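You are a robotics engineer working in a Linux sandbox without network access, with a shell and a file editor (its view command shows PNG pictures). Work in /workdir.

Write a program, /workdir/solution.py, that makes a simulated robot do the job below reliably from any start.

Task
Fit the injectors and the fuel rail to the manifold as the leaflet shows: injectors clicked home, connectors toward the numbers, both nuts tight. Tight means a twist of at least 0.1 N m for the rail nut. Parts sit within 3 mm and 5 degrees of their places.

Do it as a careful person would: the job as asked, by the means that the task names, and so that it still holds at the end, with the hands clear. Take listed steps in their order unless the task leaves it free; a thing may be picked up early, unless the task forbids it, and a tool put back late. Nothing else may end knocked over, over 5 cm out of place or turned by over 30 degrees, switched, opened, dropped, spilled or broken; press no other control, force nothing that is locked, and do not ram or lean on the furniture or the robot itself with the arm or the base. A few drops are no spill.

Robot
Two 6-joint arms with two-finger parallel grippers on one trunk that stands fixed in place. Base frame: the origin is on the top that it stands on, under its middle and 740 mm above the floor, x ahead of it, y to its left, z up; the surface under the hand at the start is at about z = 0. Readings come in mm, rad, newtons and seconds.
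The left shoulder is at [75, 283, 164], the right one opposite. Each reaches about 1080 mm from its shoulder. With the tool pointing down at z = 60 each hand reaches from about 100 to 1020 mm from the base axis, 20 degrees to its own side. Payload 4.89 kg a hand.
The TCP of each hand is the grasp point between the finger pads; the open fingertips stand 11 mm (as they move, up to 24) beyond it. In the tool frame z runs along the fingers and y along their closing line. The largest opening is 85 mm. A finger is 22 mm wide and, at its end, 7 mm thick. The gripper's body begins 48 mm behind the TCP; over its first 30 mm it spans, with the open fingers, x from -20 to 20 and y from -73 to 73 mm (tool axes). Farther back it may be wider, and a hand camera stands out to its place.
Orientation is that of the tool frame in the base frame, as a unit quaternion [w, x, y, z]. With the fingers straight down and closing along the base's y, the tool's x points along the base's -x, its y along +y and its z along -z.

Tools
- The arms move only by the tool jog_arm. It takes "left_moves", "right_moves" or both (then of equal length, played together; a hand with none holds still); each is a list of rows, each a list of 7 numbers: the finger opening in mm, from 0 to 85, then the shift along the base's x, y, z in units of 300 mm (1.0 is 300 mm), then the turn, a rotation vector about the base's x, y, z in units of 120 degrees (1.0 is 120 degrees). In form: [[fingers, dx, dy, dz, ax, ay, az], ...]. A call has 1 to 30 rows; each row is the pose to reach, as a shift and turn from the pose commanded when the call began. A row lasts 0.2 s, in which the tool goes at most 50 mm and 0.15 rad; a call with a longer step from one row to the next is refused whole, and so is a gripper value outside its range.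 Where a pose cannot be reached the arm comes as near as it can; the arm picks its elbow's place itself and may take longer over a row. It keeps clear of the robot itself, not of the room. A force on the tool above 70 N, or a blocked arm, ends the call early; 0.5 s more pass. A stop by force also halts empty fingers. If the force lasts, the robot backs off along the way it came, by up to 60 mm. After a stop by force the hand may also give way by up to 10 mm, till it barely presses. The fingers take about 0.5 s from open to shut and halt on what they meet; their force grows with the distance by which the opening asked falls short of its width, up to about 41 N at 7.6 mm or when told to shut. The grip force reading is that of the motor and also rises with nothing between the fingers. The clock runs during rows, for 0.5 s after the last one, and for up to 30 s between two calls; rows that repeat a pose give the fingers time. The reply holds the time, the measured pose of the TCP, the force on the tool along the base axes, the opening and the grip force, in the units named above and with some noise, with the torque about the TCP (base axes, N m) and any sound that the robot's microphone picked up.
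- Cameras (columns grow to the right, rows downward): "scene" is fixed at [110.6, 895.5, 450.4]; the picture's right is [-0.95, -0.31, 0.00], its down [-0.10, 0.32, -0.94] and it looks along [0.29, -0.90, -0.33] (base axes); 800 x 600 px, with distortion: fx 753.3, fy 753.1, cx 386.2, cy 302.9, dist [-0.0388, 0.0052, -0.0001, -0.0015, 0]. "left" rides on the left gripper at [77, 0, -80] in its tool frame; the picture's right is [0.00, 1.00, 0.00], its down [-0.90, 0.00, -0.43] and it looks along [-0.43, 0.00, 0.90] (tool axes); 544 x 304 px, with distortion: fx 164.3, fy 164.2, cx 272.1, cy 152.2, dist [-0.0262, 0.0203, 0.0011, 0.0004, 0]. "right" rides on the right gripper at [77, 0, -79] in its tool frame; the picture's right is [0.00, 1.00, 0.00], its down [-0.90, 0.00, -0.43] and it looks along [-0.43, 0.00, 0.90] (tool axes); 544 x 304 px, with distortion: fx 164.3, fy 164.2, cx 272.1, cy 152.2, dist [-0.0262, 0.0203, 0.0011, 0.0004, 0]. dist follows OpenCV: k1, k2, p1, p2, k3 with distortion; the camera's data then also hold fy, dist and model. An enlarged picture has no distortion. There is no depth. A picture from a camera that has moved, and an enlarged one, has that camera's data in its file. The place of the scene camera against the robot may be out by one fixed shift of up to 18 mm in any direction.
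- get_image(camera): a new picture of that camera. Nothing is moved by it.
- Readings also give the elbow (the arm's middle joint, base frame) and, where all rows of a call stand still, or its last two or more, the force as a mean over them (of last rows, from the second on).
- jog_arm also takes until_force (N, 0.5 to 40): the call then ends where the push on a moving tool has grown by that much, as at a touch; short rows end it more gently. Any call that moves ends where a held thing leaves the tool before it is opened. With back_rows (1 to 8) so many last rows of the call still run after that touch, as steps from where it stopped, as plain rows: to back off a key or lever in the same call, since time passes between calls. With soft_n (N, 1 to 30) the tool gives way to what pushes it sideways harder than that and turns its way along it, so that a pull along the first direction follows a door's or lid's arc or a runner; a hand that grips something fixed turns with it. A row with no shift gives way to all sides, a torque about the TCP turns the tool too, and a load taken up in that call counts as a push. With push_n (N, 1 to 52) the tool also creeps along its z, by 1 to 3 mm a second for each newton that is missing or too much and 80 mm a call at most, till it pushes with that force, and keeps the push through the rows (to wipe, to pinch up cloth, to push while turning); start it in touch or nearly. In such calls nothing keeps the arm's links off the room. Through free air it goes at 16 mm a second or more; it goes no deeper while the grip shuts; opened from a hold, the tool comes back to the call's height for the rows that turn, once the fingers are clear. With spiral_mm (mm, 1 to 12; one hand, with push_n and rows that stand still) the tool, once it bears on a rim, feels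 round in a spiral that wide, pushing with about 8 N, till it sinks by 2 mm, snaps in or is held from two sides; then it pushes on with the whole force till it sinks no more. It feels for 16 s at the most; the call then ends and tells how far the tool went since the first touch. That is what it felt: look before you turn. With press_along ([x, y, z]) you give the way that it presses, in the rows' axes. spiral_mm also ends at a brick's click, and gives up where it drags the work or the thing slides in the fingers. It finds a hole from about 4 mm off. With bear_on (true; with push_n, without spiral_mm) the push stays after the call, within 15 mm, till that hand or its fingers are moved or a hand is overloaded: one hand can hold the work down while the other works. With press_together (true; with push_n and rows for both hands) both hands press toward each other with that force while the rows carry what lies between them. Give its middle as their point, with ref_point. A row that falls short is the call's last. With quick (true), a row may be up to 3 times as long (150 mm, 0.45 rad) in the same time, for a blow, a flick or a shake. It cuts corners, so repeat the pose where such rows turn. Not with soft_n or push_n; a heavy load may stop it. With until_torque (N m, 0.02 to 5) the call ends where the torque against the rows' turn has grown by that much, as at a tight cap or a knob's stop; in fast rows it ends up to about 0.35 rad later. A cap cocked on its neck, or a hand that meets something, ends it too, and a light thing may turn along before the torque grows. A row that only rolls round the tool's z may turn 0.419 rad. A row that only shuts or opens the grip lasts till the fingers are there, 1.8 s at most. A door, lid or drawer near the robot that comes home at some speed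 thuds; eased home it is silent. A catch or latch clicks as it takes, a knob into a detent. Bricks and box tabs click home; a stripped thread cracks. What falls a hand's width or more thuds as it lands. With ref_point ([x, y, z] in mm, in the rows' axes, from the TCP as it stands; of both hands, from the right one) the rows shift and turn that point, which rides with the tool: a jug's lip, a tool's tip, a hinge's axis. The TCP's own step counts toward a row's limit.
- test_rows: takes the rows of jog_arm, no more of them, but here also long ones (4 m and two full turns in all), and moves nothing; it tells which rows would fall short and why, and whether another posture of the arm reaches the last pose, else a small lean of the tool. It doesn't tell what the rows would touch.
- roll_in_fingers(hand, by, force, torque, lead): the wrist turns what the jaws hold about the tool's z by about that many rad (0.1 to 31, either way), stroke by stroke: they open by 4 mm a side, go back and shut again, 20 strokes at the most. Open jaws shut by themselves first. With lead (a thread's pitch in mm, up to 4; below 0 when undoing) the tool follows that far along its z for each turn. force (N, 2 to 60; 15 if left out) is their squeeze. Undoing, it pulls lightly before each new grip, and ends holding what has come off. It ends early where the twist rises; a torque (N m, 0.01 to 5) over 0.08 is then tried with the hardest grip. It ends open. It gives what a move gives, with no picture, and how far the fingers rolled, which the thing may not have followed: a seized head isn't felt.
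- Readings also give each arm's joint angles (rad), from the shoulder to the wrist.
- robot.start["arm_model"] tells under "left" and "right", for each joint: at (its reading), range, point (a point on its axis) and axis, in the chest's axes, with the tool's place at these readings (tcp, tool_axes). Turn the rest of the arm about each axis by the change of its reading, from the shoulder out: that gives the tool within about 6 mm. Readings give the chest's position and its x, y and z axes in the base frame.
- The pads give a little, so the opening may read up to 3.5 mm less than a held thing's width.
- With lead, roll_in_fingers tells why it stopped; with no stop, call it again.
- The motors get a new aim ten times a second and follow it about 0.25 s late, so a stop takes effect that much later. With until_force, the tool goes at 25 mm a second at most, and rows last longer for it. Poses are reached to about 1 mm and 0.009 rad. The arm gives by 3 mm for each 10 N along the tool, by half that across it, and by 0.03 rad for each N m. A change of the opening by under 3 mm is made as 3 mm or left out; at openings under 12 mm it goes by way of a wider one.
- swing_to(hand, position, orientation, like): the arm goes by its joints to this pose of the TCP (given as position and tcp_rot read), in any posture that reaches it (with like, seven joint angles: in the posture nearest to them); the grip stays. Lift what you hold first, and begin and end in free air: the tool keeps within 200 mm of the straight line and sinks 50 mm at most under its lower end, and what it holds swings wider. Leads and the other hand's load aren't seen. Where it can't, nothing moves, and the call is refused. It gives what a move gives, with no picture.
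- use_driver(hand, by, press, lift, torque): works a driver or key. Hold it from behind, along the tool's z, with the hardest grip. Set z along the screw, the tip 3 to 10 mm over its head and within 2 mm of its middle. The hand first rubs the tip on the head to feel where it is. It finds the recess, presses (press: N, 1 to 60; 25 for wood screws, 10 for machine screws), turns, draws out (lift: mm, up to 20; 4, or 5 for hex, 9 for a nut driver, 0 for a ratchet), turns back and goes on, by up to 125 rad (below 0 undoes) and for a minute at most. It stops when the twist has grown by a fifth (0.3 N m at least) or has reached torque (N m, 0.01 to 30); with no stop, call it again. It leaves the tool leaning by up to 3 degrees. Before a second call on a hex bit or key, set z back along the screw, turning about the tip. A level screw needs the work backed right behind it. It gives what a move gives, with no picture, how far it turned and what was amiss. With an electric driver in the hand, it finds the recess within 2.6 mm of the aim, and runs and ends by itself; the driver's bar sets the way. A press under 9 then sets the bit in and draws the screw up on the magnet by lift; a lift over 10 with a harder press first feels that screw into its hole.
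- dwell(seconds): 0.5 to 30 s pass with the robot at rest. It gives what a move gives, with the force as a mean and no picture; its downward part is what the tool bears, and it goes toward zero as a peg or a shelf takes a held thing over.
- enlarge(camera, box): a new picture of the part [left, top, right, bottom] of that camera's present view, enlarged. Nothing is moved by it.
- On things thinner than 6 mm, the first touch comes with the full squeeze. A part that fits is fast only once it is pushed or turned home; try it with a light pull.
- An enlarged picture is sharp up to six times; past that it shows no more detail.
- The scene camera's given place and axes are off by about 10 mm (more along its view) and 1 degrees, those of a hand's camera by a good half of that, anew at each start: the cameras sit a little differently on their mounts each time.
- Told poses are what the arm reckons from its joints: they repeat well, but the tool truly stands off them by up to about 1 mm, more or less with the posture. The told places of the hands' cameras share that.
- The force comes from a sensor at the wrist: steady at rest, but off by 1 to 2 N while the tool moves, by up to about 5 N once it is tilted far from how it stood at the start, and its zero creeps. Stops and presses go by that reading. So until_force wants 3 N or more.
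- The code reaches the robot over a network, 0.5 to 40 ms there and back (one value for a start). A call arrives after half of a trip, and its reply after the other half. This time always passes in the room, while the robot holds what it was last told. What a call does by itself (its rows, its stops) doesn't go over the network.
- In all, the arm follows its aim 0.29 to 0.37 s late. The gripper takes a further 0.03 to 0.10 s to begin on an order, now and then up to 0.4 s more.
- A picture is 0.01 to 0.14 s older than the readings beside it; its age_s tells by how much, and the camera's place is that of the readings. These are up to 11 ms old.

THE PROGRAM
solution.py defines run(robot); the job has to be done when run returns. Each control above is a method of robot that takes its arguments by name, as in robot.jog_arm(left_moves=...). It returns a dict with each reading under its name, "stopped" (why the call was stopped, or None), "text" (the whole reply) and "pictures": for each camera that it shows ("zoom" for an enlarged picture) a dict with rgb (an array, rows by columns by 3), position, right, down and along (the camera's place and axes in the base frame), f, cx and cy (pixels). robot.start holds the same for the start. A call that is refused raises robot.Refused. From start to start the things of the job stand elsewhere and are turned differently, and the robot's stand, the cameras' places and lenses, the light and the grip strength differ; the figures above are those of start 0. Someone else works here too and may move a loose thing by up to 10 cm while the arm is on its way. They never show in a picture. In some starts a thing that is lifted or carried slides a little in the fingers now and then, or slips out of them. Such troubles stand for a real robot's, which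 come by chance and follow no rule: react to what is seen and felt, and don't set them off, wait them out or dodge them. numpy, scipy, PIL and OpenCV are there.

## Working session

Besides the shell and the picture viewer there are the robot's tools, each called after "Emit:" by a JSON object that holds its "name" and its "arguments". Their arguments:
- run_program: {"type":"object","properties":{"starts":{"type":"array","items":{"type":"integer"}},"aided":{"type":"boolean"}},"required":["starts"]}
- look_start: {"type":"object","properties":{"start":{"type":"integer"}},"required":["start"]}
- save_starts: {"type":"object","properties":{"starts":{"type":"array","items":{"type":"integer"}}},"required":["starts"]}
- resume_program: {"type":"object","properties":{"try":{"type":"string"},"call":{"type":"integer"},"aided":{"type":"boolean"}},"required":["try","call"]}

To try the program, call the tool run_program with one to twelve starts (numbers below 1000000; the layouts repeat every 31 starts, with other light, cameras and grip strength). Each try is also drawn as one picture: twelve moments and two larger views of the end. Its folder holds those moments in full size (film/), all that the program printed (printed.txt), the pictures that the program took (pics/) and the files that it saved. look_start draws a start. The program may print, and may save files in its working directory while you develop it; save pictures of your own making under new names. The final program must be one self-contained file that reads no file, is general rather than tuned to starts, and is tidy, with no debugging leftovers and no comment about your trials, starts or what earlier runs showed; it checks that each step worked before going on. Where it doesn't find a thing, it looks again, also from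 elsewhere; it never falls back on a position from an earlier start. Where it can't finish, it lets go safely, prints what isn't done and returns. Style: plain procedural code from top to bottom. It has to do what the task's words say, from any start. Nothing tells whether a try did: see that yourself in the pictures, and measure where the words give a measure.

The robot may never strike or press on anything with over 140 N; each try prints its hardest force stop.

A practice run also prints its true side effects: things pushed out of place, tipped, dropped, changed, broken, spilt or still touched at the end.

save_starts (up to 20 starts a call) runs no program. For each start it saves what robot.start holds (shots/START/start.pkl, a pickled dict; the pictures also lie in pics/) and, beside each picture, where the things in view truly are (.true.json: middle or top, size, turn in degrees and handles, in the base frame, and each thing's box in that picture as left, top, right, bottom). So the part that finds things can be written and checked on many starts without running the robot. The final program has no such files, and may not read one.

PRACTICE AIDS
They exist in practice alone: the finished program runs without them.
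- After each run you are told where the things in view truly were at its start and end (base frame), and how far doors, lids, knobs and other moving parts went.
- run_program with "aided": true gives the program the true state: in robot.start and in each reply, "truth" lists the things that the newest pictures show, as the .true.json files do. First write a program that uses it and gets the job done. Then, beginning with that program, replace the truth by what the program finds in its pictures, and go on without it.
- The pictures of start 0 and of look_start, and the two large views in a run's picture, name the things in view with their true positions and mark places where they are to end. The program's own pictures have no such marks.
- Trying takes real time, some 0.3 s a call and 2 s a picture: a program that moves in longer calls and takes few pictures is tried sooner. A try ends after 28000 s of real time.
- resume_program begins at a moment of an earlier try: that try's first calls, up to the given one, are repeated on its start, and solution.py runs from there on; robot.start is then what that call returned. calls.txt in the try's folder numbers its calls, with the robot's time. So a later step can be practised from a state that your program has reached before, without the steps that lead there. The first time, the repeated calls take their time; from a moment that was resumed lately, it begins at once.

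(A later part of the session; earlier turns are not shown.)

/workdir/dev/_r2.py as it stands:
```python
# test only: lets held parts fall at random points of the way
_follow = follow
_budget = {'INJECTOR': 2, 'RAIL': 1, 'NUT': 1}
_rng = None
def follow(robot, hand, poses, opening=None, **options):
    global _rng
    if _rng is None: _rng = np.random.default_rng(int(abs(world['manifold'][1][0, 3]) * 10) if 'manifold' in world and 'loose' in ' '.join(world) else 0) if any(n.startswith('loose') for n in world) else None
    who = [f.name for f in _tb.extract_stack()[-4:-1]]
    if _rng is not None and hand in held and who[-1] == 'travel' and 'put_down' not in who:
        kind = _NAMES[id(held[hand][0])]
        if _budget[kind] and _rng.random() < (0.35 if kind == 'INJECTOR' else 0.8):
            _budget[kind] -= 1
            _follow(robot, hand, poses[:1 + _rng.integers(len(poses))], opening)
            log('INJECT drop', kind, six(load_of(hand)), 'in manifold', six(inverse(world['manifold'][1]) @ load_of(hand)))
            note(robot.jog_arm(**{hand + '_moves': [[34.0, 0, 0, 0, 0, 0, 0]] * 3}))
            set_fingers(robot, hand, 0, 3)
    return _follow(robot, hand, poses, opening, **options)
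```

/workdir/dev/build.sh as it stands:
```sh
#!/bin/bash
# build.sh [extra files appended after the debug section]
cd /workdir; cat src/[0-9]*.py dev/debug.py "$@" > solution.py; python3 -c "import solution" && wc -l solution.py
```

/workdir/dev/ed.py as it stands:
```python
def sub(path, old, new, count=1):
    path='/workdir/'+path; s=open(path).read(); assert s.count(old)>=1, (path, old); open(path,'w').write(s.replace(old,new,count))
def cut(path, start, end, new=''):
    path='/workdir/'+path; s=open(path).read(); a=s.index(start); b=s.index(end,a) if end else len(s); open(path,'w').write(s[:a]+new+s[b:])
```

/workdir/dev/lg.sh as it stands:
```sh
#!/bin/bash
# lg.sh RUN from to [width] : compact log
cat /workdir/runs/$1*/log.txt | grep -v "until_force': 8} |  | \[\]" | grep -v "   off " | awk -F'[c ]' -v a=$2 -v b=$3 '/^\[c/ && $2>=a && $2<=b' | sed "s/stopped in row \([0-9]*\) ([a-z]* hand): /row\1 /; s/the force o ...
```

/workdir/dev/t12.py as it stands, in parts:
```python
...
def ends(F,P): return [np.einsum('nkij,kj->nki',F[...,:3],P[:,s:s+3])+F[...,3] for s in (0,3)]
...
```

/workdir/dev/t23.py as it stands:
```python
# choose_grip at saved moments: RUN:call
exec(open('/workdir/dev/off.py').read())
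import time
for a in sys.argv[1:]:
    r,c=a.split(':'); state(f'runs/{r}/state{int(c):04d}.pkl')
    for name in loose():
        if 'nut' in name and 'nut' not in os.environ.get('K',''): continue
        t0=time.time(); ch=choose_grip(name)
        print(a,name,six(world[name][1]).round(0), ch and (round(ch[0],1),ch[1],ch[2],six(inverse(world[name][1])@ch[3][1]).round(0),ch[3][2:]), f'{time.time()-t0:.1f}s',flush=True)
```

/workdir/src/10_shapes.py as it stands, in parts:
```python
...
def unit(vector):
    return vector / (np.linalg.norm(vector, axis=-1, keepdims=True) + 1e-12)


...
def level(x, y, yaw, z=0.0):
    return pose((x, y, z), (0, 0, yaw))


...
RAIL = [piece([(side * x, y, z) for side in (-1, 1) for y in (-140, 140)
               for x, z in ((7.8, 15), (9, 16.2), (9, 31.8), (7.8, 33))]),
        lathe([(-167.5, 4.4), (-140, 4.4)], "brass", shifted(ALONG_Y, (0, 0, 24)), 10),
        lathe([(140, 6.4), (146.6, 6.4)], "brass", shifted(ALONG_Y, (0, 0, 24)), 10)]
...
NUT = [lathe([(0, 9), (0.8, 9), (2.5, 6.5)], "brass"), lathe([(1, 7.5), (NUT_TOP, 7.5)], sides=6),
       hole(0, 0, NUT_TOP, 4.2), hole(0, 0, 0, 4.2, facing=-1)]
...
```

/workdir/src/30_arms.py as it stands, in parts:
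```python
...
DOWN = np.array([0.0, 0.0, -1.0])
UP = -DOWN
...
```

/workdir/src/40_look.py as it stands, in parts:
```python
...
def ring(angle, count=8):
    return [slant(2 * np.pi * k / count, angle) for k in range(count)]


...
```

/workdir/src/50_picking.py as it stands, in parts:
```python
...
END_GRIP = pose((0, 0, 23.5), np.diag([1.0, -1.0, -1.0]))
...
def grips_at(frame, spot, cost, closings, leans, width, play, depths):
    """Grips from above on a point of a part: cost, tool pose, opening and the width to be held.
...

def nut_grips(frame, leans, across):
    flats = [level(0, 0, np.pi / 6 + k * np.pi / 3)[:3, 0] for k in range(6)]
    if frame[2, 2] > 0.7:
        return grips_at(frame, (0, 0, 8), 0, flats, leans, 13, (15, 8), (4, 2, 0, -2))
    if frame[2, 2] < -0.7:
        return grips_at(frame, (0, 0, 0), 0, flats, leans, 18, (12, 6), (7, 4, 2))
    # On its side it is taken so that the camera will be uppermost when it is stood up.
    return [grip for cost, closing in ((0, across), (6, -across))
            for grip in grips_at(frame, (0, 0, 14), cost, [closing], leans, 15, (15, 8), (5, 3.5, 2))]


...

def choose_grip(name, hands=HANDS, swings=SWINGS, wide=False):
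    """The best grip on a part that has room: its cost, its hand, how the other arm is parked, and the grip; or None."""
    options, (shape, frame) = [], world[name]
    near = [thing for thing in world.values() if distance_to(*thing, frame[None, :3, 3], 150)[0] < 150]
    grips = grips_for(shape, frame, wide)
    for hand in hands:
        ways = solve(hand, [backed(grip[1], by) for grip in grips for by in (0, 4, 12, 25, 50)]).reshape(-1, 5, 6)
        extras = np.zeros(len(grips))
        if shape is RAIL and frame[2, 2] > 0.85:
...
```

View /workdir/pics/a.png

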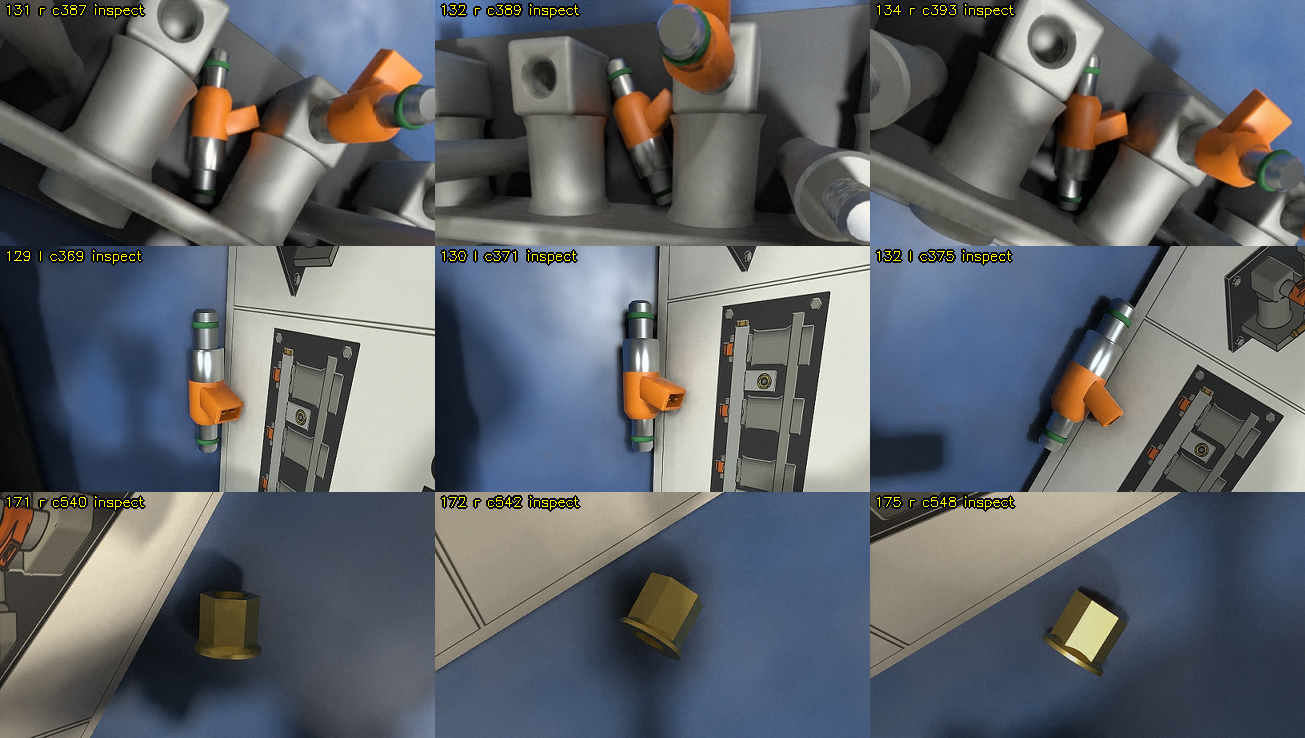

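```bash
cd /workdir && grep -A9 "survey" runs/036_start5/log.txt | grep injector | cut -c1-130; dev/lg.sh 036_start5 50 290 200 | grep -E "confirm|any pose|grip |TROUBLE|INJECT|left the|seated" | cut -c1-150 | head -48
```

```text
   loose injector 1 [293.57  32.44  12.73  80.79 -40.95  41.3 ] T-me [ 2.2  1.4 -4.3] yaw 179.0 tilt 90/88 
   loose injector 2 [106.35 250.49  13.27  90.35   4.3   -6.24] T-me [ 0.7 -1.3 -3.4] yaw 1.0 tilt 90/90 
   loose injector 3 [218.68  89.54  13.59  81.32  39.15  27.82] T-me [ 1.3  1.7 -3.6] yaw 41.0 tilt 90/89 
   loose injector 4 [ 208.5   202.29   12.46   35.9  -112.73 -115.01] T-me [ 0.6 -1.  -2.6] yaw -152.0 tilt 90/91 
[c56 t130] confirm [293.47 33.99 10.16 84.57 -34.11 32.71] 0.89 0.86 [ 0.06 0.08 0. 0. -0.06 -1.45] T-me [ 1.4 0.1 -0.9] yaw 179.0 tilt 90/90
[c59 t142] confirm [293.46 34.04 9.95 85.09 -32.12 30.47] 0.85 0.87 [-0.15 -0.15 -0.05 -0.12 -0.1 -2.72] T-me [ 1.2 0. -0.5] yaw 179.0 tilt 90/90
[c59 t142] grip right -0.7 7.8 [ 7.59 20.8 -16.83 54.47 -78.08 54.27] 25
[c72 t170] confirm [219.23 91.49 10.02 82.69 36.33 26.39] 0.7 0.64 [ 0. -0.02 -0.01 0.06 -0.01 0.54] T-me [ 0.5 0. -0.2] yaw 41.0 tilt 90/89
[c74 t174] confirm [219.37 91.4 9.7 83.93 35.48 27.57] 0.65 0.59 [ 0.08 -0.32 0.16 0.68 0.1 1.64] T-me [ 0.3 0.1 -0. ] yaw 41.0 tilt 90/90
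[c74 t174] grip left -0.7 0.4 [ -1.54 16.57 -16.99 65.39 71.75 -65.33] 32
[c89 t202] INJECT drop INJECTOR [315.42 -80.1 190.39 58.33 10.79 42.48] in manifold [ -19.76 -110.58 190.39 58.33 10.83 42.55]
[c91 t204] TROUBLE the first injector the part has slipped out of the right hand
[c100 t226] confirm [152.97 17.69 9.95 86.17 -32.53 -38.5 ] 0.76 0.77 [-0.01 -0.06 -0.01 0.07 -0.01 0.35] T-me [ 1.1 -0.7 -0.5] yaw -45.0 tilt 90/90
[c103 t235] confirm [152.84 17.53 9.72 86.15 -32.13 -38.7 ] 0.71 0.63 [ 0.03 -0.22 0.21 -0.19 0.11 -0.33] T-me [ 1.2 -0.6 -0.2] yaw -45.0 tilt 90/90
[c103 t235] grip left -0.7 0.8 [ -1.24 16.6 -16.89 66.39 71.53 -65.96] 32
[c108 t245] INJECT drop INJECTOR [307.07 -66.84 164.63 76.88 -8.08 38.8 ] in manifold [-28.13 -97.34 164.63 76.89 -8.02 38.87]
[c110 t248] TROUBLE the first injector the part has slipped out of the left hand
[c119 t268] confirm [343.49 28.09 18.4 -72.08 -70.42 80.02] 0.73 0.75 [-0. -0.05 -0. -0. 0. -0.62] T-me [ 0.3 0. -0.4] yaw -83.0 tilt 90/90
[c123 t291] confirm [343.55 27.98 17.99 -71.2 -71.11 79.04] 0.71 0.84 [-0.06 0.43 -0.05 -0.14 0.01 -1.26] T-me [ 0.3 0.1 -0.2] yaw -83.0 tilt 90/90
[c123 t291] grip left -0.7 16.5 [ 0.91 -14.41 52.9 -97.79 -104.12 -39.6 ] 26
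[c126 t300] TROUBLE the first injector the loose injector 10 isn't gripped
[c151 t357] any pose [209.12 158.57 20.63 35.74 59.32 -59.65] 0.09 0.87 T-me [ 1. 0.2 -0.3] yaw 25.0 tilt 66/66
[c151 t357] confirm [209.12 158.57 20.64 35.74 59.32 -59.64] 0.87 0.88 [-0. -0. 0. -0. 0. 0.] T-me [ 1. 0.2 -0.3] yaw 25.0 tilt 66/66
[c154 t394] confirm [209.14 158.43 20.59 35.65 59.22 -59.6 ] 0.88 0.88 [ 0.11 -0.04 0.11 -0.05 -0.12 0.05] T-me [ 0.9 0.3 -0.2] yaw 25.0 tilt 66/66
[c154 t394] grip left -0.7 9.4 [-15.23 -0.71 38.93 -2.67 114.42 1.72] 26
[c162 t418] TROUBLE the first injector the injector can't be passed on as it is held
[c166 t423] any pose [190.42 118.33 19.96 50.24 52.35 -81.87] 0.11 0.8 T-me [-0.1 0.6 0.4] yaw 0.0 tilt 66/66
[c166 t423] confirm [190.43 118.31 19.99 50.15 52.53 -82.14] 0.79 0.82 [-0.02 0. 0.02 0.01 0.01 -0.31] T-me [-0. 0.6 0.4] yaw 0.0 tilt 66/66
[c170 t440] confirm [190.17 118.46 20.09 51.19 51.05 -79.95] 0.83 0.77 [-0.13 -0.27 -0.09 0.13 0.07 2.61] T-me [-0.1 0.4 0.3] yaw 0.0 tilt 66/66
[c170 t440] grip right -1.5 1.4 [ -16.39 -0.12 -14.1 -137.74 -0.48 -115.47] 32
[c201 t492] seated [ 0.22 -0.17 -0.09 0.03 0.06 -1.11] 0.84 T-me [-0.3 -0.8 0.1] yaw -91.0 tilt 0/0
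[c206 t502] confirm [ 209.57 203.89 10.46 40.54 -109.71 -115.68] 0.82 0.8 [-0. -0. -0. 0.05 0.01 -0.2 ] T-me [ 0.3 -1.3 -0.3] yaw -149.0 tilt 90/90
[c208 t506] confirm [ 209.48 203.81 10.4 40.44 -109.36 -115.78] 0.78 0.75 [ 0.13 -0.04 -0.02 -0.26 0.08 0.09] T-me [ 0.4 -1.2 -0.3] yaw -149.0 tilt 90
[c208 t506] grip left -0.7 0.4 [ -2.67 16.43 -16.81 76.56 -65.12 75.68] 32
[c240 t564] seated [-0.52 0.25 -0.76 -0.33 -0.07 0.4 ] 0.9 T-me [-0.3 -0.1 0.7] yaw -90.0 tilt 0/0
[c246 t580] confirm [106.53 248.9 10.27 88.81 15.44 -15.37] 0.78 0.81 [ 0.01 0.01 0. -0.01 -0.01 -0.41] T-me [0.9 0.1 1.1] yaw 1.0 tilt 90/90
[c249 t588] confirm [106.43 248.98 10.35 89.41 5.28 -5.19] 0.78 0.79 [-0.12 0.04 -0.08 -0.25 -0.05 12.97] T-me [ 0.6 0. -0.5] yaw 1.0 tilt 90/90
[c249 t588] grip right -2.2 0.8 [ -1.93 16.53 -16.86 74.54 -66.32 73.93] 32
[c280 t643] seated [-0.22 -0.04 -0.19 -0.06 0.04 -0.58] 0.9 T-me [-0.6 -0.6 0.2] yaw -90.0 tilt 0/0
[c285 t657] confirm [358.69 28.8 18.67 -56.72 -85.43 86.31] 0.77 0.74 [ 0.01 -0.01 0. 0. -0. 0.06] T-me [ 1.1 -0.2 -1.6] yaw -67.0 tilt 90/90
[c285 t657] TROUBLE the fourth injector there is no room to grip the loose injector 12
[c289 t672] confirm [358.8 28.64 18.83 -56.9 -84.99 86.64] 0.73 0.8 [-0.01 0.02 -0. 0.02 0. -0.05] T-me [ 0.9 -0.1 -1.8] yaw -67.0 tilt 90/89
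[c289 t672] TROUBLE the fourth injector there is no room to grip the loose injector 12
```

```bash
cd /workdir && python3 - <<'EOF'
import sys; sys.path.insert(0,'dev')
from ed import *
f='src/50_picking.py'
cut(f, 'def nut_grips(', 'def choose_grip(', '''def nut_grips(frame, leans, wide):
    """A nut is held by two flats, or else by what can be reached; for want of room, from any side."""
    flats, up = [level(0, 0, np.pi / 6 + k * np.pi / 3)[:3, 0] for k in range(6)], frame[2, :3]
    grips = [grip for closing in np.array(ring(np.pi / 2, 24)) @ frame[:3, :3] for offset in wide * (0, -5, 5) for grip in
             grips_at(frame, (0, 0, 7) + offset * np.cross(closing, up), 9 + abs(offset) / 3, [closing], leans, 16, (14, 9), (4, 2))]
    if up[2] > 0.7:
        return grips + grips_at(frame, (0, 0, 8), 0, flats, leans, 13, (15, 8), (4, 2, 0, -2))
    if up[2] < -0.7:
        return grips + grips_at(frame, (0, 0, 0), 0, flats, leans, 18, (12, 6), (7, 4, 2))
    # On its side it is taken so that the camera will be uppermost when it is stood up.
    return grips + [grip for cost, closing in ((0, np.cross(UP, up)), (6, np.cross(up, UP)))
                    for grip in grips_at(frame, (0, 0, 14), cost, [unit(closing)], leans, 15, (15, 8), (5, 3.5, 2))]


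def injector_grips(frame, leans, wide):
    """An injector is best held by its sleeve, which leaves the body free for the other hand; at worst by its two ends."""
    across = unit(np.cross(UP, frame[2, :3]))
    grips = [(-2, frame @ END_GRIP, 32, 20)] if frame[2, 2] > 0.5 else []
    for offset in (0, -6, 6) if wide and abs(frame[2, 2]) < 0.5 else ():
        grips += grips_at(frame, across * offset, 12 + abs(offset) / 3, (UP, DOWN), leans, 75, (10,), (6, 3, 0))
    leans = [(roll, tilt) for roll in (0, -0.18, 0.18, -0.35, 0.35) + wide * (-0.55, 0.55) for _, tilt in leans]
    return grips + [grip for z, cost, width in ((-17, 0, 19), (-23, 1, 19), (-33, 6, 13), (32, 3, 13), (38, 5, 13))
                    for grip in grips_at(frame, (0, 0, z), cost, (across, -across), leans, width, (13, 6), (7.5, 5.5, 3.5, 2))]


def grips_for(shape, frame, wide):
    """The grips on a part; wide adds those that lean far or are far off its middle."""
    leans = [(0, tilt) for tilt in (0, -0.25, 0.25, -0.5, 0.5) + wide * (-0.8, 0.8, -1.1, 1.1)]
    return (rail_grips if shape is RAIL else nut_grips if shape is NUT else injector_grips)(frame, leans, wide)


''')
EOF
ls runs/036_start8/state* runs/036_start6/state* | sed 's#runs/036_##; s/state//; s/.pkl//' | tr '\n' ' '; echo; K=nut python3 dev/t23.py 036_start8:437 036_start6:258 031_start3:453 2>&1 | tail
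```

```text
start6/0051 start6/0065 start6/0074 start6/0091 start6/0135 start6/0177 start6/0214 start6/0251 start6/0257 start6/0263 start6/0267 start6/0289 start6/0298 start6/0304 start6/0308 start6/0328 start6/0335 start6/0339 start6/0343 start6/0365 start6/0371 start6/0375 start6/0376 start8/0050 start8/0075 start8/0096 start8/0119 start8/0180 start8/0216 start8/0252 start8/0288 start8/0312 start8/0356 start8/0368 start8/0388 start8/0399 start8/0423 start8/0436 start8/0445 start8/0451 start8/0476 start8/0488 start8/0497 start8/0507 start8/0534 start8/0542 start8/0548 start8/0550 
Traceback (most recent call last):
  File "/workdir/dev/t23.py", line 5, in <module>
    r,c=a.split(':'); state(f'runs/{r}/state{int(c):04d}.pkl')
                      ~~~~~^^^^^^^^^^^^^^^^^^^^^^^^^^^^^^^^^^^
  File "<string>", line 37, in state
FileNotFoundError: [Errno 2] No such file or directory: 'runs/036_start8/state0437.pkl'
```

```bash
cd /workdir; ls src dev; wc -l src/*.py; cat dev/final.sh dev/r.sh dev/rr.sh; cat src/50_picking.py
```

```text
dev:
XL0.npy
XR0.npy
__pycache__
_r.py
_r2.py
build.sh
cal0.py
cols.pkl
debug.py
dims.py
ed.py
final.sh
gaps.pkl
inject.py
lg.sh
lib.py
meas.py
meas2.py
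meas3.py
mont.py
mshow.py
names.py
odd.sh
off.py
r.sh
rr.sh
sheet.py
show.py
t1.py
t10.py
t11.py
t12.py
t13.py
t14.py
t15.py
t16.py
t17.py
t18.py
t19.py
t2.py
t20.py
t21.py
t22.py
t23.py
t24.py
t25.py
t26.py
t27.py
t3.py
t4.py
t5.py
t6.py
t7.py
t8.py
t9.py
vis.py
vm.py
vn.py
x1.py
x2.py
x3.py
x4.py
x5.py
x6.py
x7.py
x8.py

src:
10_shapes.py
20_vision.py
30_arms.py
40_look.py
45_parts.py
50_picking.py
52_fitting.py
55_injectors.py
60_rail.py
65_nuts.py
70_run.py
  201 src/10_shapes.py
  220 src/20_vision.py
  294 src/30_arms.py
  229 src/40_look.py
  280 src/45_parts.py
  293 src/50_picking.py
  119 src/52_fitting.py
   93 src/55_injectors.py
   15 src/60_rail.py
   79 src/65_nuts.py
   95 src/70_run.py
 1918 total
#!/bin/bash
# final.sh : builds the clean solution.py
cd /workdir
cat src/[0-9]*.py | grep -vE "^\s*(log\(|checkpoint\(\)|steps = remaining\(steps\))" | sed 's/^    robot = begin(robot)$/    wake(robot)/' > solution.py
python3 -c "import solution" && wc -l solution.py && python3 dev/names.py solution.py
#!/bin/bash
# r.sh [checkpoint first-step [last-step]] : dev build, resuming if given
cd /workdir
if [ -n "$1" ]; then python3 -c "import sys; print('RESUME =', tuple(sys.argv[1:]))" "$@" > dev/_r.py; else : > dev/_r.py; fi
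cat dev/_r.py $EXTRA > dev/_r2.py; dev/build.sh dev/_r2.py
#!/bin/bash
# rr.sh "run:call:first:last" ... : dev build that picks the fitting checkpoint
cd /workdir
python3 - "$@" > dev/_r.py <<'PY'
import sys
print('RESUME =', [(f"{r}/state{int(c):04d}.pkl", *s) for r, c, *s in (a.split(':') for a in sys.argv[1:])])
PY
cat dev/_r.py $EXTRA > dev/_r2.py; dev/build.sh dev/_r2.py
# ---------------------------------------------------------------- picking up

# The tool in the injector's frame when it holds the body from the inlet's end.
END_GRIP = pose((0, 0, 23.5), np.diag([1.0, -1.0, -1.0]))
RAIL_FITTINGS = cloud(RAIL[1:], 4.0)
SWINGS = (-0.7, -1.5, 0.1, -2.2)
sought = []     # the poses of the parts that a hand has gone for
misses = []     # the hand and the tool pose of each grip that has failed


def backed(tool, by):
    return tool @ pose((0, 0, -by))


def grips_at(frame, spot, cost, closings, leans, width, play, depths):
    """Grips from above on a point of a part: cost, tool pose, opening and the width to be held.

    The fingers open by one of the plays more than the width, and their tips go past the point by one of the
    depths; the first of each is the best.
    """
    grips = []
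    for closing, (roll, tilt) in itertools.product(closings, leans):
        across = frame[:3, :3] @ closing
        along = unit(DOWN - across * (DOWN @ across))
        tool = pose(place(frame, spot), np.stack([np.cross(across, along), across, along], 1))
        tool = tool @ pose(turn=(roll, 0, 0)) @ pose(turn=(0, tilt, 0))
        for (rank, more), depth in itertools.product(enumerate(play), depths):
            grip = backed(tool, fingertip(width) - depth)
            if place(grip, gripper_cloud(width + more))[:, 2].min() > 1.2:
                grips.append((cost + rank + 4 * abs(roll) + 3 * abs(tilt) + (depths[0] - depth) ** 2 / 10, grip, width + more, width))
    return grips


def rail_grips(frame, leans, wide):
    """The rail is held by its bar; by a cup when it has to be turned over, and by a tab for want of room."""
    sides = [side for side in np.vstack([np.eye(3)[::2], -np.eye(3)[::2]]) if abs(frame[2, :3] @ side) < 0.8]
    along, upside_down = np.eye(3)[1], frame[2, 2] < -0.7
    grips = [grip for y in (0, -12, 12) + wide * (-38, 38, -62, 62, -76, 76, -90, 90, -114, 114, -135, 135) for grip in
             grips_at(frame, (0, y, 24), abs(y) / 8 + 12 * upside_down, sides, leans, 18, (22, 10, 5), (13, 8, 4, 1))]
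    for y in BORES * bool(upside_down):
        grips += grips_at(frame, (0, y, 7), abs(y) / 12, [along], leans, 23, (14, 8), (6.5, 4, 1))
    for x, y in STUDS * wide:
        grips += grips_at(frame, (x, y, 32), 14, [along, -along], leans, 24, (14, 8), (10, 5, 0))
    return grips


def nut_grips(frame, leans, wide):
    """A nut is held by two flats, or else by what can be reached; for want of room, from any side."""
    flats, up = [level(0, 0, np.pi / 6 + k * np.pi / 3)[:3, 0] for k in range(6)], frame[2, :3]
    grips = [grip for closing in np.array(ring(np.pi / 2, 24)) @ frame[:3, :3] for offset in wide * (0, -5, 5) for grip in
             grips_at(frame, (0, 0, 7) + offset * np.cross(closing, up), 9 + abs(offset) / 3, [closing], leans, 16, (14, 9), (4, 2))]
    if up[2] > 0.7:
        return grips + grips_at(frame, (0, 0, 8), 0, flats, leans, 13, (15, 8), (4, 2, 0, -2))
    if up[2] < -0.7:
        return grips + grips_at(frame, (0, 0, 0), 0, flats, leans, 18, (12, 6), (7, 4, 2))
    # On its side it is taken so that the camera will be uppermost when it is stood up.
    return grips + [grip for cost, closing in ((0, np.cross(UP, up)), (6, np.cross(up, UP)))
                    for grip in grips_at(frame, (0, 0, 14), cost, [unit(closing)], leans, 15, (15, 8), (5, 3.5, 2))]


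def injector_grips(frame, leans, wide):
    """An injector is best held by its sleeve, which leaves the body free for the other hand; at worst by its two ends."""
    across = unit(np.cross(UP, frame[2, :3]))
    grips = [(-2, frame @ END_GRIP, 32, 20)] if frame[2, 2] > 0.5 else []
    for offset in (0, -6, 6) if wide and abs(frame[2, 2]) < 0.5 else ():
        grips += grips_at(frame, across * offset, 12 + abs(offset) / 3, (UP, DOWN), leans, 75, (10,), (6, 3, 0))
    leans = [(roll, tilt) for roll in (0, -0.18, 0.18, -0.35, 0.35) + wide * (-0.55, 0.55) for _, tilt in leans]
    return grips + [grip for z, cost, width in ((-17, 0, 19), (-23, 1, 19), (-33, 6, 13), (32, 3, 13), (38, 5, 13))
                    for grip in grips_at(frame, (0, 0, z), cost, (across, -across), leans, width, (13, 6), (7.5, 5.5, 3.5, 2))]


def grips_for(shape, frame, wide):
    """The grips on a part; wide adds those that lean far or are far off its middle."""
    leans = [(0, tilt) for tilt in (0, -0.25, 0.25, -0.5, 0.5) + wide * (-0.8, 0.8, -1.1, 1.1)]
    return (rail_grips if shape is RAIL else nut_grips if shape is NUT else injector_grips)(frame, leans, wide)


def choose_grip(name, hands=HANDS, swings=SWINGS, wide=False):
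    """The best grip on a part that has room: its cost, its hand, how the other arm is parked, and the grip; or None."""
    options, (shape, frame) = [], world[name]
    near = [thing for thing in world.values() if distance_to(*thing, frame[None, :3, 3], 150)[0] < 150]
    grips = grips_for(shape, frame, wide)
    for hand in hands:
        ways = solve(hand, [backed(grip[1], by) for grip in grips for by in (0, 4, 12, 25, 50)]).reshape(-1, 5, 6)
        extras = np.zeros(len(grips))
        if shape is RAIL and frame[2, 2] > 0.85:
            extras = 20 * np.isnan(solve(hand, [rail_seat(hand) @ inverse(frame) @ grip[1] for grip in grips])).any(1)
        for grip, way, extra in zip(grips, ways, extras):
            if not np.isnan(way).any():
                cost = (grip[0] + extra + 0.3 * abs(way[0, 5]) + 0.15 * abs(way[0, 5] - joints_of(hand)[5])
                        + abs(grip[1][1, 3] - SHOULDER[1] * MIRROR[hand][1]) / 1000)
                cost += sum(3 + 3 * (gap(tool, grip[1])[1] < 0.4) for side, tool in misses
                            if side == hand and gap(tool, grip[1])[0] < 50)
                options.append((cost, hand, way, grip))
    best = None
    for cost, hand, way, grip in sorted(options, key=lambda option: option[0]):
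        if best and cost >= best[0]:
            break
        fingers, shut = (place(grip[1], gripper_cloud(opening)) for opening in grip[2:])
        if any(distance_to(*thing, fingers, 5).min() < 0.7 for thing in near):
            continue
        if shape is RAIL and distance_to(gripper_shape(grip[3]), grip[1], place(frame, RAIL_FITTINGS), 5).min() < -0.5:
            continue
        if shape is INJECTOR and grip[0] >= 0:
            cost += 6 * (distance_to(gripper_shape(32), frame @ END_GRIP, shut, 5).min() < 3)
        for swing in swings:
            room = clearance(hand, way, grip[2], other=None if swing is None else (parked(OTHER[hand], swing), 60))
            if room.min() > 0.7 and room[-1] > 6:
                cost += max(0, 4.5 - room[1:].min())
                if not best or cost < best[0]:
                    best = (cost, hand, swing, grip)
                break
    return best if wide or (best and best[0] < 9) else choose_grip(name, hands, swings, True)


def close_on(robot, hand, width):
    """Shuts the fingers; tells whether they hold something of about this width."""
    set_fingers(robot, hand, 0, 3)
    return width - 4.5 < reading[hand + "_opening"] < width + 3.5


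def sight(shape, frame, view):
    """The pose of the part that lies about there in a view; None if there is none."""
    if shape is RAIL:
        seen = [found for found in [spot_rail([view], [frame])] if found is not None]
    elif shape is NUT:
        seen = [best_fit(NUT, spun(spot), [view], ON_TABLE)[0] for spot in spot_nuts(view)]
    else:
        seen = spot_injectors(view)
    away = [np.linalg.norm((middle_of(found) - middle_of(frame))[:2]) for found in seen]
    return seen[np.argmin(away)] if seen and min(away) < (70 if shape is RAIL else 30) else None


def freedom(shape, frame):
    """How far a part's pose may be off: one that stands flat on the table can only slide and turn."""
    return ON_TABLE if shape is not INJECTOR and abs(frame[2, 3]) < 0.01 and frame[2, 2] > 0.9999 else FREE / 3


def tried(frame):
    """How often a hand has gone for a part at this place."""
    return sum(gap(frame, earlier)[0] < 30 for earlier in sought)


def inspect(robot, name):
    """Measures a loose part from two sides; gives the views. A part that isn't there any more is forgotten."""
    shape, frame = world[name]
    choice = choose_grip(name)
    hand, swing = choice[1:3] if choice else ("right" if frame[1, 3] > 0 else "left", -1.5)
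    park(robot, OTHER[hand], swing)
    distance = 320 if shape is RAIL else 200
    first = slant(2.4 * len(sought), 0.35) if tried(frame) > 1 else DOWN
    views = [look(robot, hand, corners(shape, frame), distance, [first] + ring(0.25) + ring(0.5) + ring(0.8), 25, [name])]
    found = sight(shape, frame, views[0])
    if found is None:
        del world[name]
        leads.append(frame)
        raise Trouble(f"the {name} isn't where it was")
    world[name] = (shape, found)
    first = unit(found[:3, 3] - camera_of(views[0])[:3, 3])
    directions = [direction for direction in ring(0.55, 12) + ring(0.3) + ring(0.8) if direction @ first < 0.92]
    views.append(look(robot, hand, corners(shape, found), distance, directions, 22, [name], prefer=0))
    best = best_fit(shape, spun(found, ALL_ROUND if shape is INJECTOR else (0,)), views, freedom(shape, found))
    if best[1] < (0.85 if shape is NUT else 0.7 if shape is RAIL else 0.62):
        other = best_fit(shape, any_poses(shape, views, best[0]), views, FREE / 3)
        log('any pose', six(other[0]), round(best[1], 2), round(other[1], 2), truly(shape, other[0]))
        if merit(shape, views, *other) > merit(shape, views, *best) + 0.05:
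            best = other
    world[name] = (shape, confirm(shape, best[0], views))
    return views


def confirm(shape, frame, views):
    """The part's pose from all these views, if the newest shows it where the others did."""
    found, share = best_fit(shape, [frame], views, freedom(shape, frame))
    newest = fit(shape, found, views[-1:], FREE / 100, [max(2, round(0.6 * pixels_per_mm(views[-1], found[:3, 3])))])[1]
    log('confirm', six(found), round(share, 2), round(newest, 2), six(inverse(frame) @ found), truly(shape, found))
    if min(share, newest) < 0.4:
        raise Trouble("the part has moved")
    return found


def pick(robot, name):
    """Picks up a loose part; gives the hand that holds it."""
    views, shape = inspect(robot, name), world[name][0]
    choice = choose_grip(name)
    if choice is None:
        raise Trouble(f"there is no room to grip the {name}")
    _, hand, swing, (_, tool, opening, _) = choice
    try:
        park(robot, OTHER[hand], swing)
        travel(robot, hand, backed(tool, 50), max(opening, 50))
        views.append(snap(robot, hand, corners(*world[name], 8), [name]))
        world[name] = (shape, confirm(*world[name], views))
        choice = choose_grip(name, [hand], [None])
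        if choice is None:
            raise Trouble(f"there is no room to grip the {name}")
        _, tool, opening, width = choice[3]
        log('grip', hand, swing, round(choice[0], 1), six(inverse(world[name][1]) @ tool), opening)
        travel(robot, hand, backed(tool, 50), opening)
        straight(robot, hand, tool, step=5, until_force=8)
        if not close_on(robot, hand, width):
            raise Trouble(f"the {name} isn't gripped")
    except Trouble:
        misses.append((hand, tool))
        raise
    held[hand] = (shape, inverse(tool) @ world.pop(name)[1])
    straight(robot, hand, backed(tool, 50), step=10)
    return hand


def load_of(hand):
    return tool_pose(hand) @ held[hand][1]


def carry_to(robot, hand, goal, **options):
    """Takes the held part straight to a pose."""
    straight(robot, hand, goal @ inverse(held[hand][1]), **options)


def feel_to(robot, hand, goal, force):
    """Takes the held part slowly toward a pose until it touches."""
    return jog(robot, hand, line(aims[hand], goal @ inverse(held[hand][1]), 3)[:30], until_force=force)


def let_go(robot, hand, name, rise=50):
    """Opens the fingers and draws back; the part is entered under this name."""
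    world[name] = (held[hand][0], load_of(hand))
    del held[hand]
    set_fingers(robot, hand, np.clip(width_of(hand) + 16, 32, 85))
    straight(robot, hand, backed(tool_pose(hand), rise), step=30)


def awry(shape, frame):
    """How far a part is from the way up in which it is best picked."""
    if shape is RAIL:
        # It has to be rolled over its back, as its tabs bar the other way.
        return abs((np.arctan2(frame[2, 0], frame[2, 2]) + np.pi / 2) % (2 * np.pi) - np.pi / 2) + abs(frame[2, 1])
    return abs(frame[2, 2]) if shape is INJECTOR else -frame[2, 2]


def put_down(robot, hand):
    """Lays the held part on a free place of the table, leaning the hand so that it is best to pick again."""
    shape, in_hand = held[hand]
    leans = itertools.product(np.linspace(-1.1, 1.1, 45) if shape is RAIL else (0,), np.linspace(-0.7, 1.2, 77))
    frames = [pose(turn=(roll, 0, 0)) @ pose(turn=(0, tilt, 0)) @ pose(turn=DOWNWARD) @ in_hand for roll, tilt in leans]
    frame = pose(turn=min(frames, key=lambda frame: awry(shape, frame))[:3, :3])
    points = np.vstack([place(frame, cloud(shape)), place(frame @ inverse(in_hand), gripper_cloud(width_of(hand)))])
    frame[2, 3] = -points[:, 2].min()
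    goals = np.array([level(x, y, yaw) @ frame for x, y, yaw in
                      itertools.product(range(150, 600, 40), range(-460, 461, 40), np.arange(8) * np.pi / 4)])
    tools = goals @ inverse(in_hand)
    joints = np.stack([solve(hand, shifted(tools, UP * 40)), solve(hand, backed(tools, 50)), solve(hand, tools)], 1)
    costs = np.linalg.norm(joints - joints_of(hand), axis=2).mean(1) + abs(goals[:, 1, 3]) / 500
    body = place(inverse(frame), points[points[:, 2] < points[:, 2].min() + 40][::5])
    for k in np.argsort(costs)[:np.isfinite(costs).sum()]:
        if (all(distance_to(*thing, place(goals[k], body)).min() > 40 for thing in world.values())
                and (clearance(hand, joints[k, :2], width_of(hand) + 16) > (17, 8)).all()):
            travel(robot, hand, shifted(tools[k], UP * 40))
            feel_to(robot, hand, shifted(goals[k], DOWN * 6), 5)
            return let_go(robot, hand, loose_name(shape))
    raise Trouble("there is no free place on the table")


def fetch(robot, kind, tries):
    """Gives a hand that holds a part of this kind. The more tries have failed, the wider it looks."""
    if held:
        return next(iter(held))
    if leads and kind == "rail":
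        # A rail that falls may push the leaflet aside.
        find_leaflet(robot)
    while leads:
        look_around(robot, leads.pop())
    if tries % 4 == 3 or not loose(kind):
        for name in loose(kind):
            del world[name]
        survey(robot, slant(2.4 * tries, 0.4) if tries > 1 else DOWN, SWINGS[tries % 2])
    if not loose(kind):
        raise Trouble(f"no {kind} is found")
    name = min(loose(kind), key=lambda name: (tried(world[name][1]), gap(world[name][1], world["manifold"][1])[0]))
    sought.append(world[name][1])
    return pick(robot, name)


def fetch_upright(robot, kind, tries):
    """Gives a hand that holds a nut or the rail from its top, near its middle."""
    hand = fetch(robot, kind, tries)
    grip = inverse(held[hand][1])
    if grip[2, 2] > -0.85 or abs(grip[1, 3]) > 30:
        put_down(robot, hand)
        raise Trouble(f"the {kind} had to be laid down to be gripped anew")
    return hand
```

```bash
cd /workdir; cat dev/t23.py; dev/r.sh; time K=nut python3 dev/t23.py 036_start8:436 036_start6:257; ls runs/036_start8/state*.pkl runs/036_start6/state*.pkl runs/036_start5/state*.pkl
```

```text
# choose_grip at saved moments: RUN:call
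exec(open('/workdir/dev/off.py').read())
import time
for a in sys.argv[1:]:
    r,c=a.split(':'); state(f'runs/{r}/state{int(c):04d}.pkl')
    for name in loose():
        if 'nut' in name and 'nut' not in os.environ.get('K',''): continue
        t0=time.time(); ch=choose_grip(name)
        print(a,name,six(world[name][1]).round(0), ch and (round(ch[0],1),ch[1],ch[2],six(inverse(world[name][1])@ch[3][1]).round(0),ch[3][2:]), f'{time.time()-t0:.1f}s',flush=True)
2000 solution.py
036_start8:436 loose injector 16 [784. 269.  13. -64.  72. -64.] (np.float64(0.9), 'left', -0.7, array([ -5., -16., -17., -56.,  77.,  56.]), (32, 19)) 0.2s
036_start8:436 loose nut 25 [552.  18.   9.  64.  75. -32.] (np.float64(9.9), 'left', -0.7, array([-19.,   7.,   4., -32.,  83., -65.]), (30, 16)) 0.3s
036_start6:257 loose rail 0 [ 353. -415.    0.    0.    0.    7.] (np.float64(0.3), 'right', -0.7, array([  0.,   0.,  35., 127., 127.,   0.]), (40, 18)) 0.1s
036_start6:257 loose nut 5 [ 205. -334.    0.    0.    0.    0.] (np.float64(1.6), 'left', -2.2, array([ -2.,   4.,  28.,  84., 145., -11.]), (28, 13)) 0.2s
036_start6:257 loose nut 6 [ 167. -376.    0.    0.    0.    0.] (np.float64(3.7), 'left', 0.1, array([  11.,    0.,   28., -174.,    0.,   45.]), (28, 13)) 2.4s
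036_start6:257 loose injector 12 [ 442. -106.   10.   81.  -44.   44.] (np.float64(22.6), 'right', -0.7, array([   5.,   14.,    0.,  -40., -103.,  103.]), (85, 75)) 1.1s
runs/036_start5/state0051.pkl
runs/036_start5/state0067.pkl
runs/036_start5/state0091.pkl
runs/036_start5/state0110.pkl
runs/036_start5/state0126.pkl
runs/036_start5/state0162.pkl
runs/036_start5/state0201.pkl
runs/036_start5/state0240.pkl
runs/036_start5/state0280.pkl
runs/036_start5/state0285.pkl
runs/036_start5/state0289.pkl
runs/036_start5/state0294.pkl
runs/036_start5/state0317.pkl
runs/036_start5/state0321.pkl
runs/036_start5/state0325.pkl
runs/036_start5/state0329.pkl
runs/036_start5/state0352.pkl
runs/036_start5/state0357.pkl
runs/036_start5/state0361.pkl
runs/036_start5/state0366.pkl
runs/036_start5/state0389.pkl
runs/036_start5/state0393.pkl
runs/036_start5/state0397.pkl
runs/036_start5/state0398.pkl
runs/036_start6/state0051.pkl
runs/036_start6/state0065.pkl
runs/036_start6/state0074.pkl
runs/036_start6/state0091.pkl
runs/036_start6/state0135.pkl
runs/036_start6/state0177.pkl
runs/036_start6/state0214.pkl
runs/036_start6/state0251.pkl
runs/036_start6/state0257.pkl
runs/036_start6/state0263.pkl
runs/036_start6/state0267.pkl
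runs/036_start6/state0289.pkl
runs/036_start6/state0298.pkl
runs/036_start6/state0304.pkl
runs/036_start6/state0308.pkl
runs/036_start6/state0328.pkl
runs/036_start6/state0335.pkl
runs/036_start6/state0339.pkl
runs/036_start6/state0343.pkl
runs/036_start6/state0365.pkl
runs/036_start6/state0371.pkl
runs/036_start6/state0375.pkl
runs/036_start6/state0376.pkl
runs/036_start8/state0050.pkl
runs/036_start8/state0075.pkl
runs/036_start8/state0096.pkl
runs/036_start8/state0119.pkl
runs/036_start8/state0180.pkl
runs/036_start8/state0216.pkl
runs/036_start8/state0252.pkl
runs/036_start8/state0288.pkl
runs/036_start8/state0312.pkl
runs/036_start8/state0356.pkl
runs/036_start8/state0368.pkl
runs/036_start8/state0388.pkl
runs/036_start8/state0399.pkl
runs/036_start8/state0423.pkl
runs/036_start8/state0436.pkl
runs/036_start8/state0445.pkl
runs/036_start8/state0451.pkl
runs/036_start8/state0476.pkl
runs/036_start8/state0488.pkl
runs/036_start8/state0497.pkl
runs/036_start8/state0507.pkl
runs/036_start8/state0534.pkl
runs/036_start8/state0542.pkl
runs/036_start8/state0548.pkl
runs/036_start8/state0550.pkl
real	0m5.078s
user	0m5.424s
sys	0m0.103s
```

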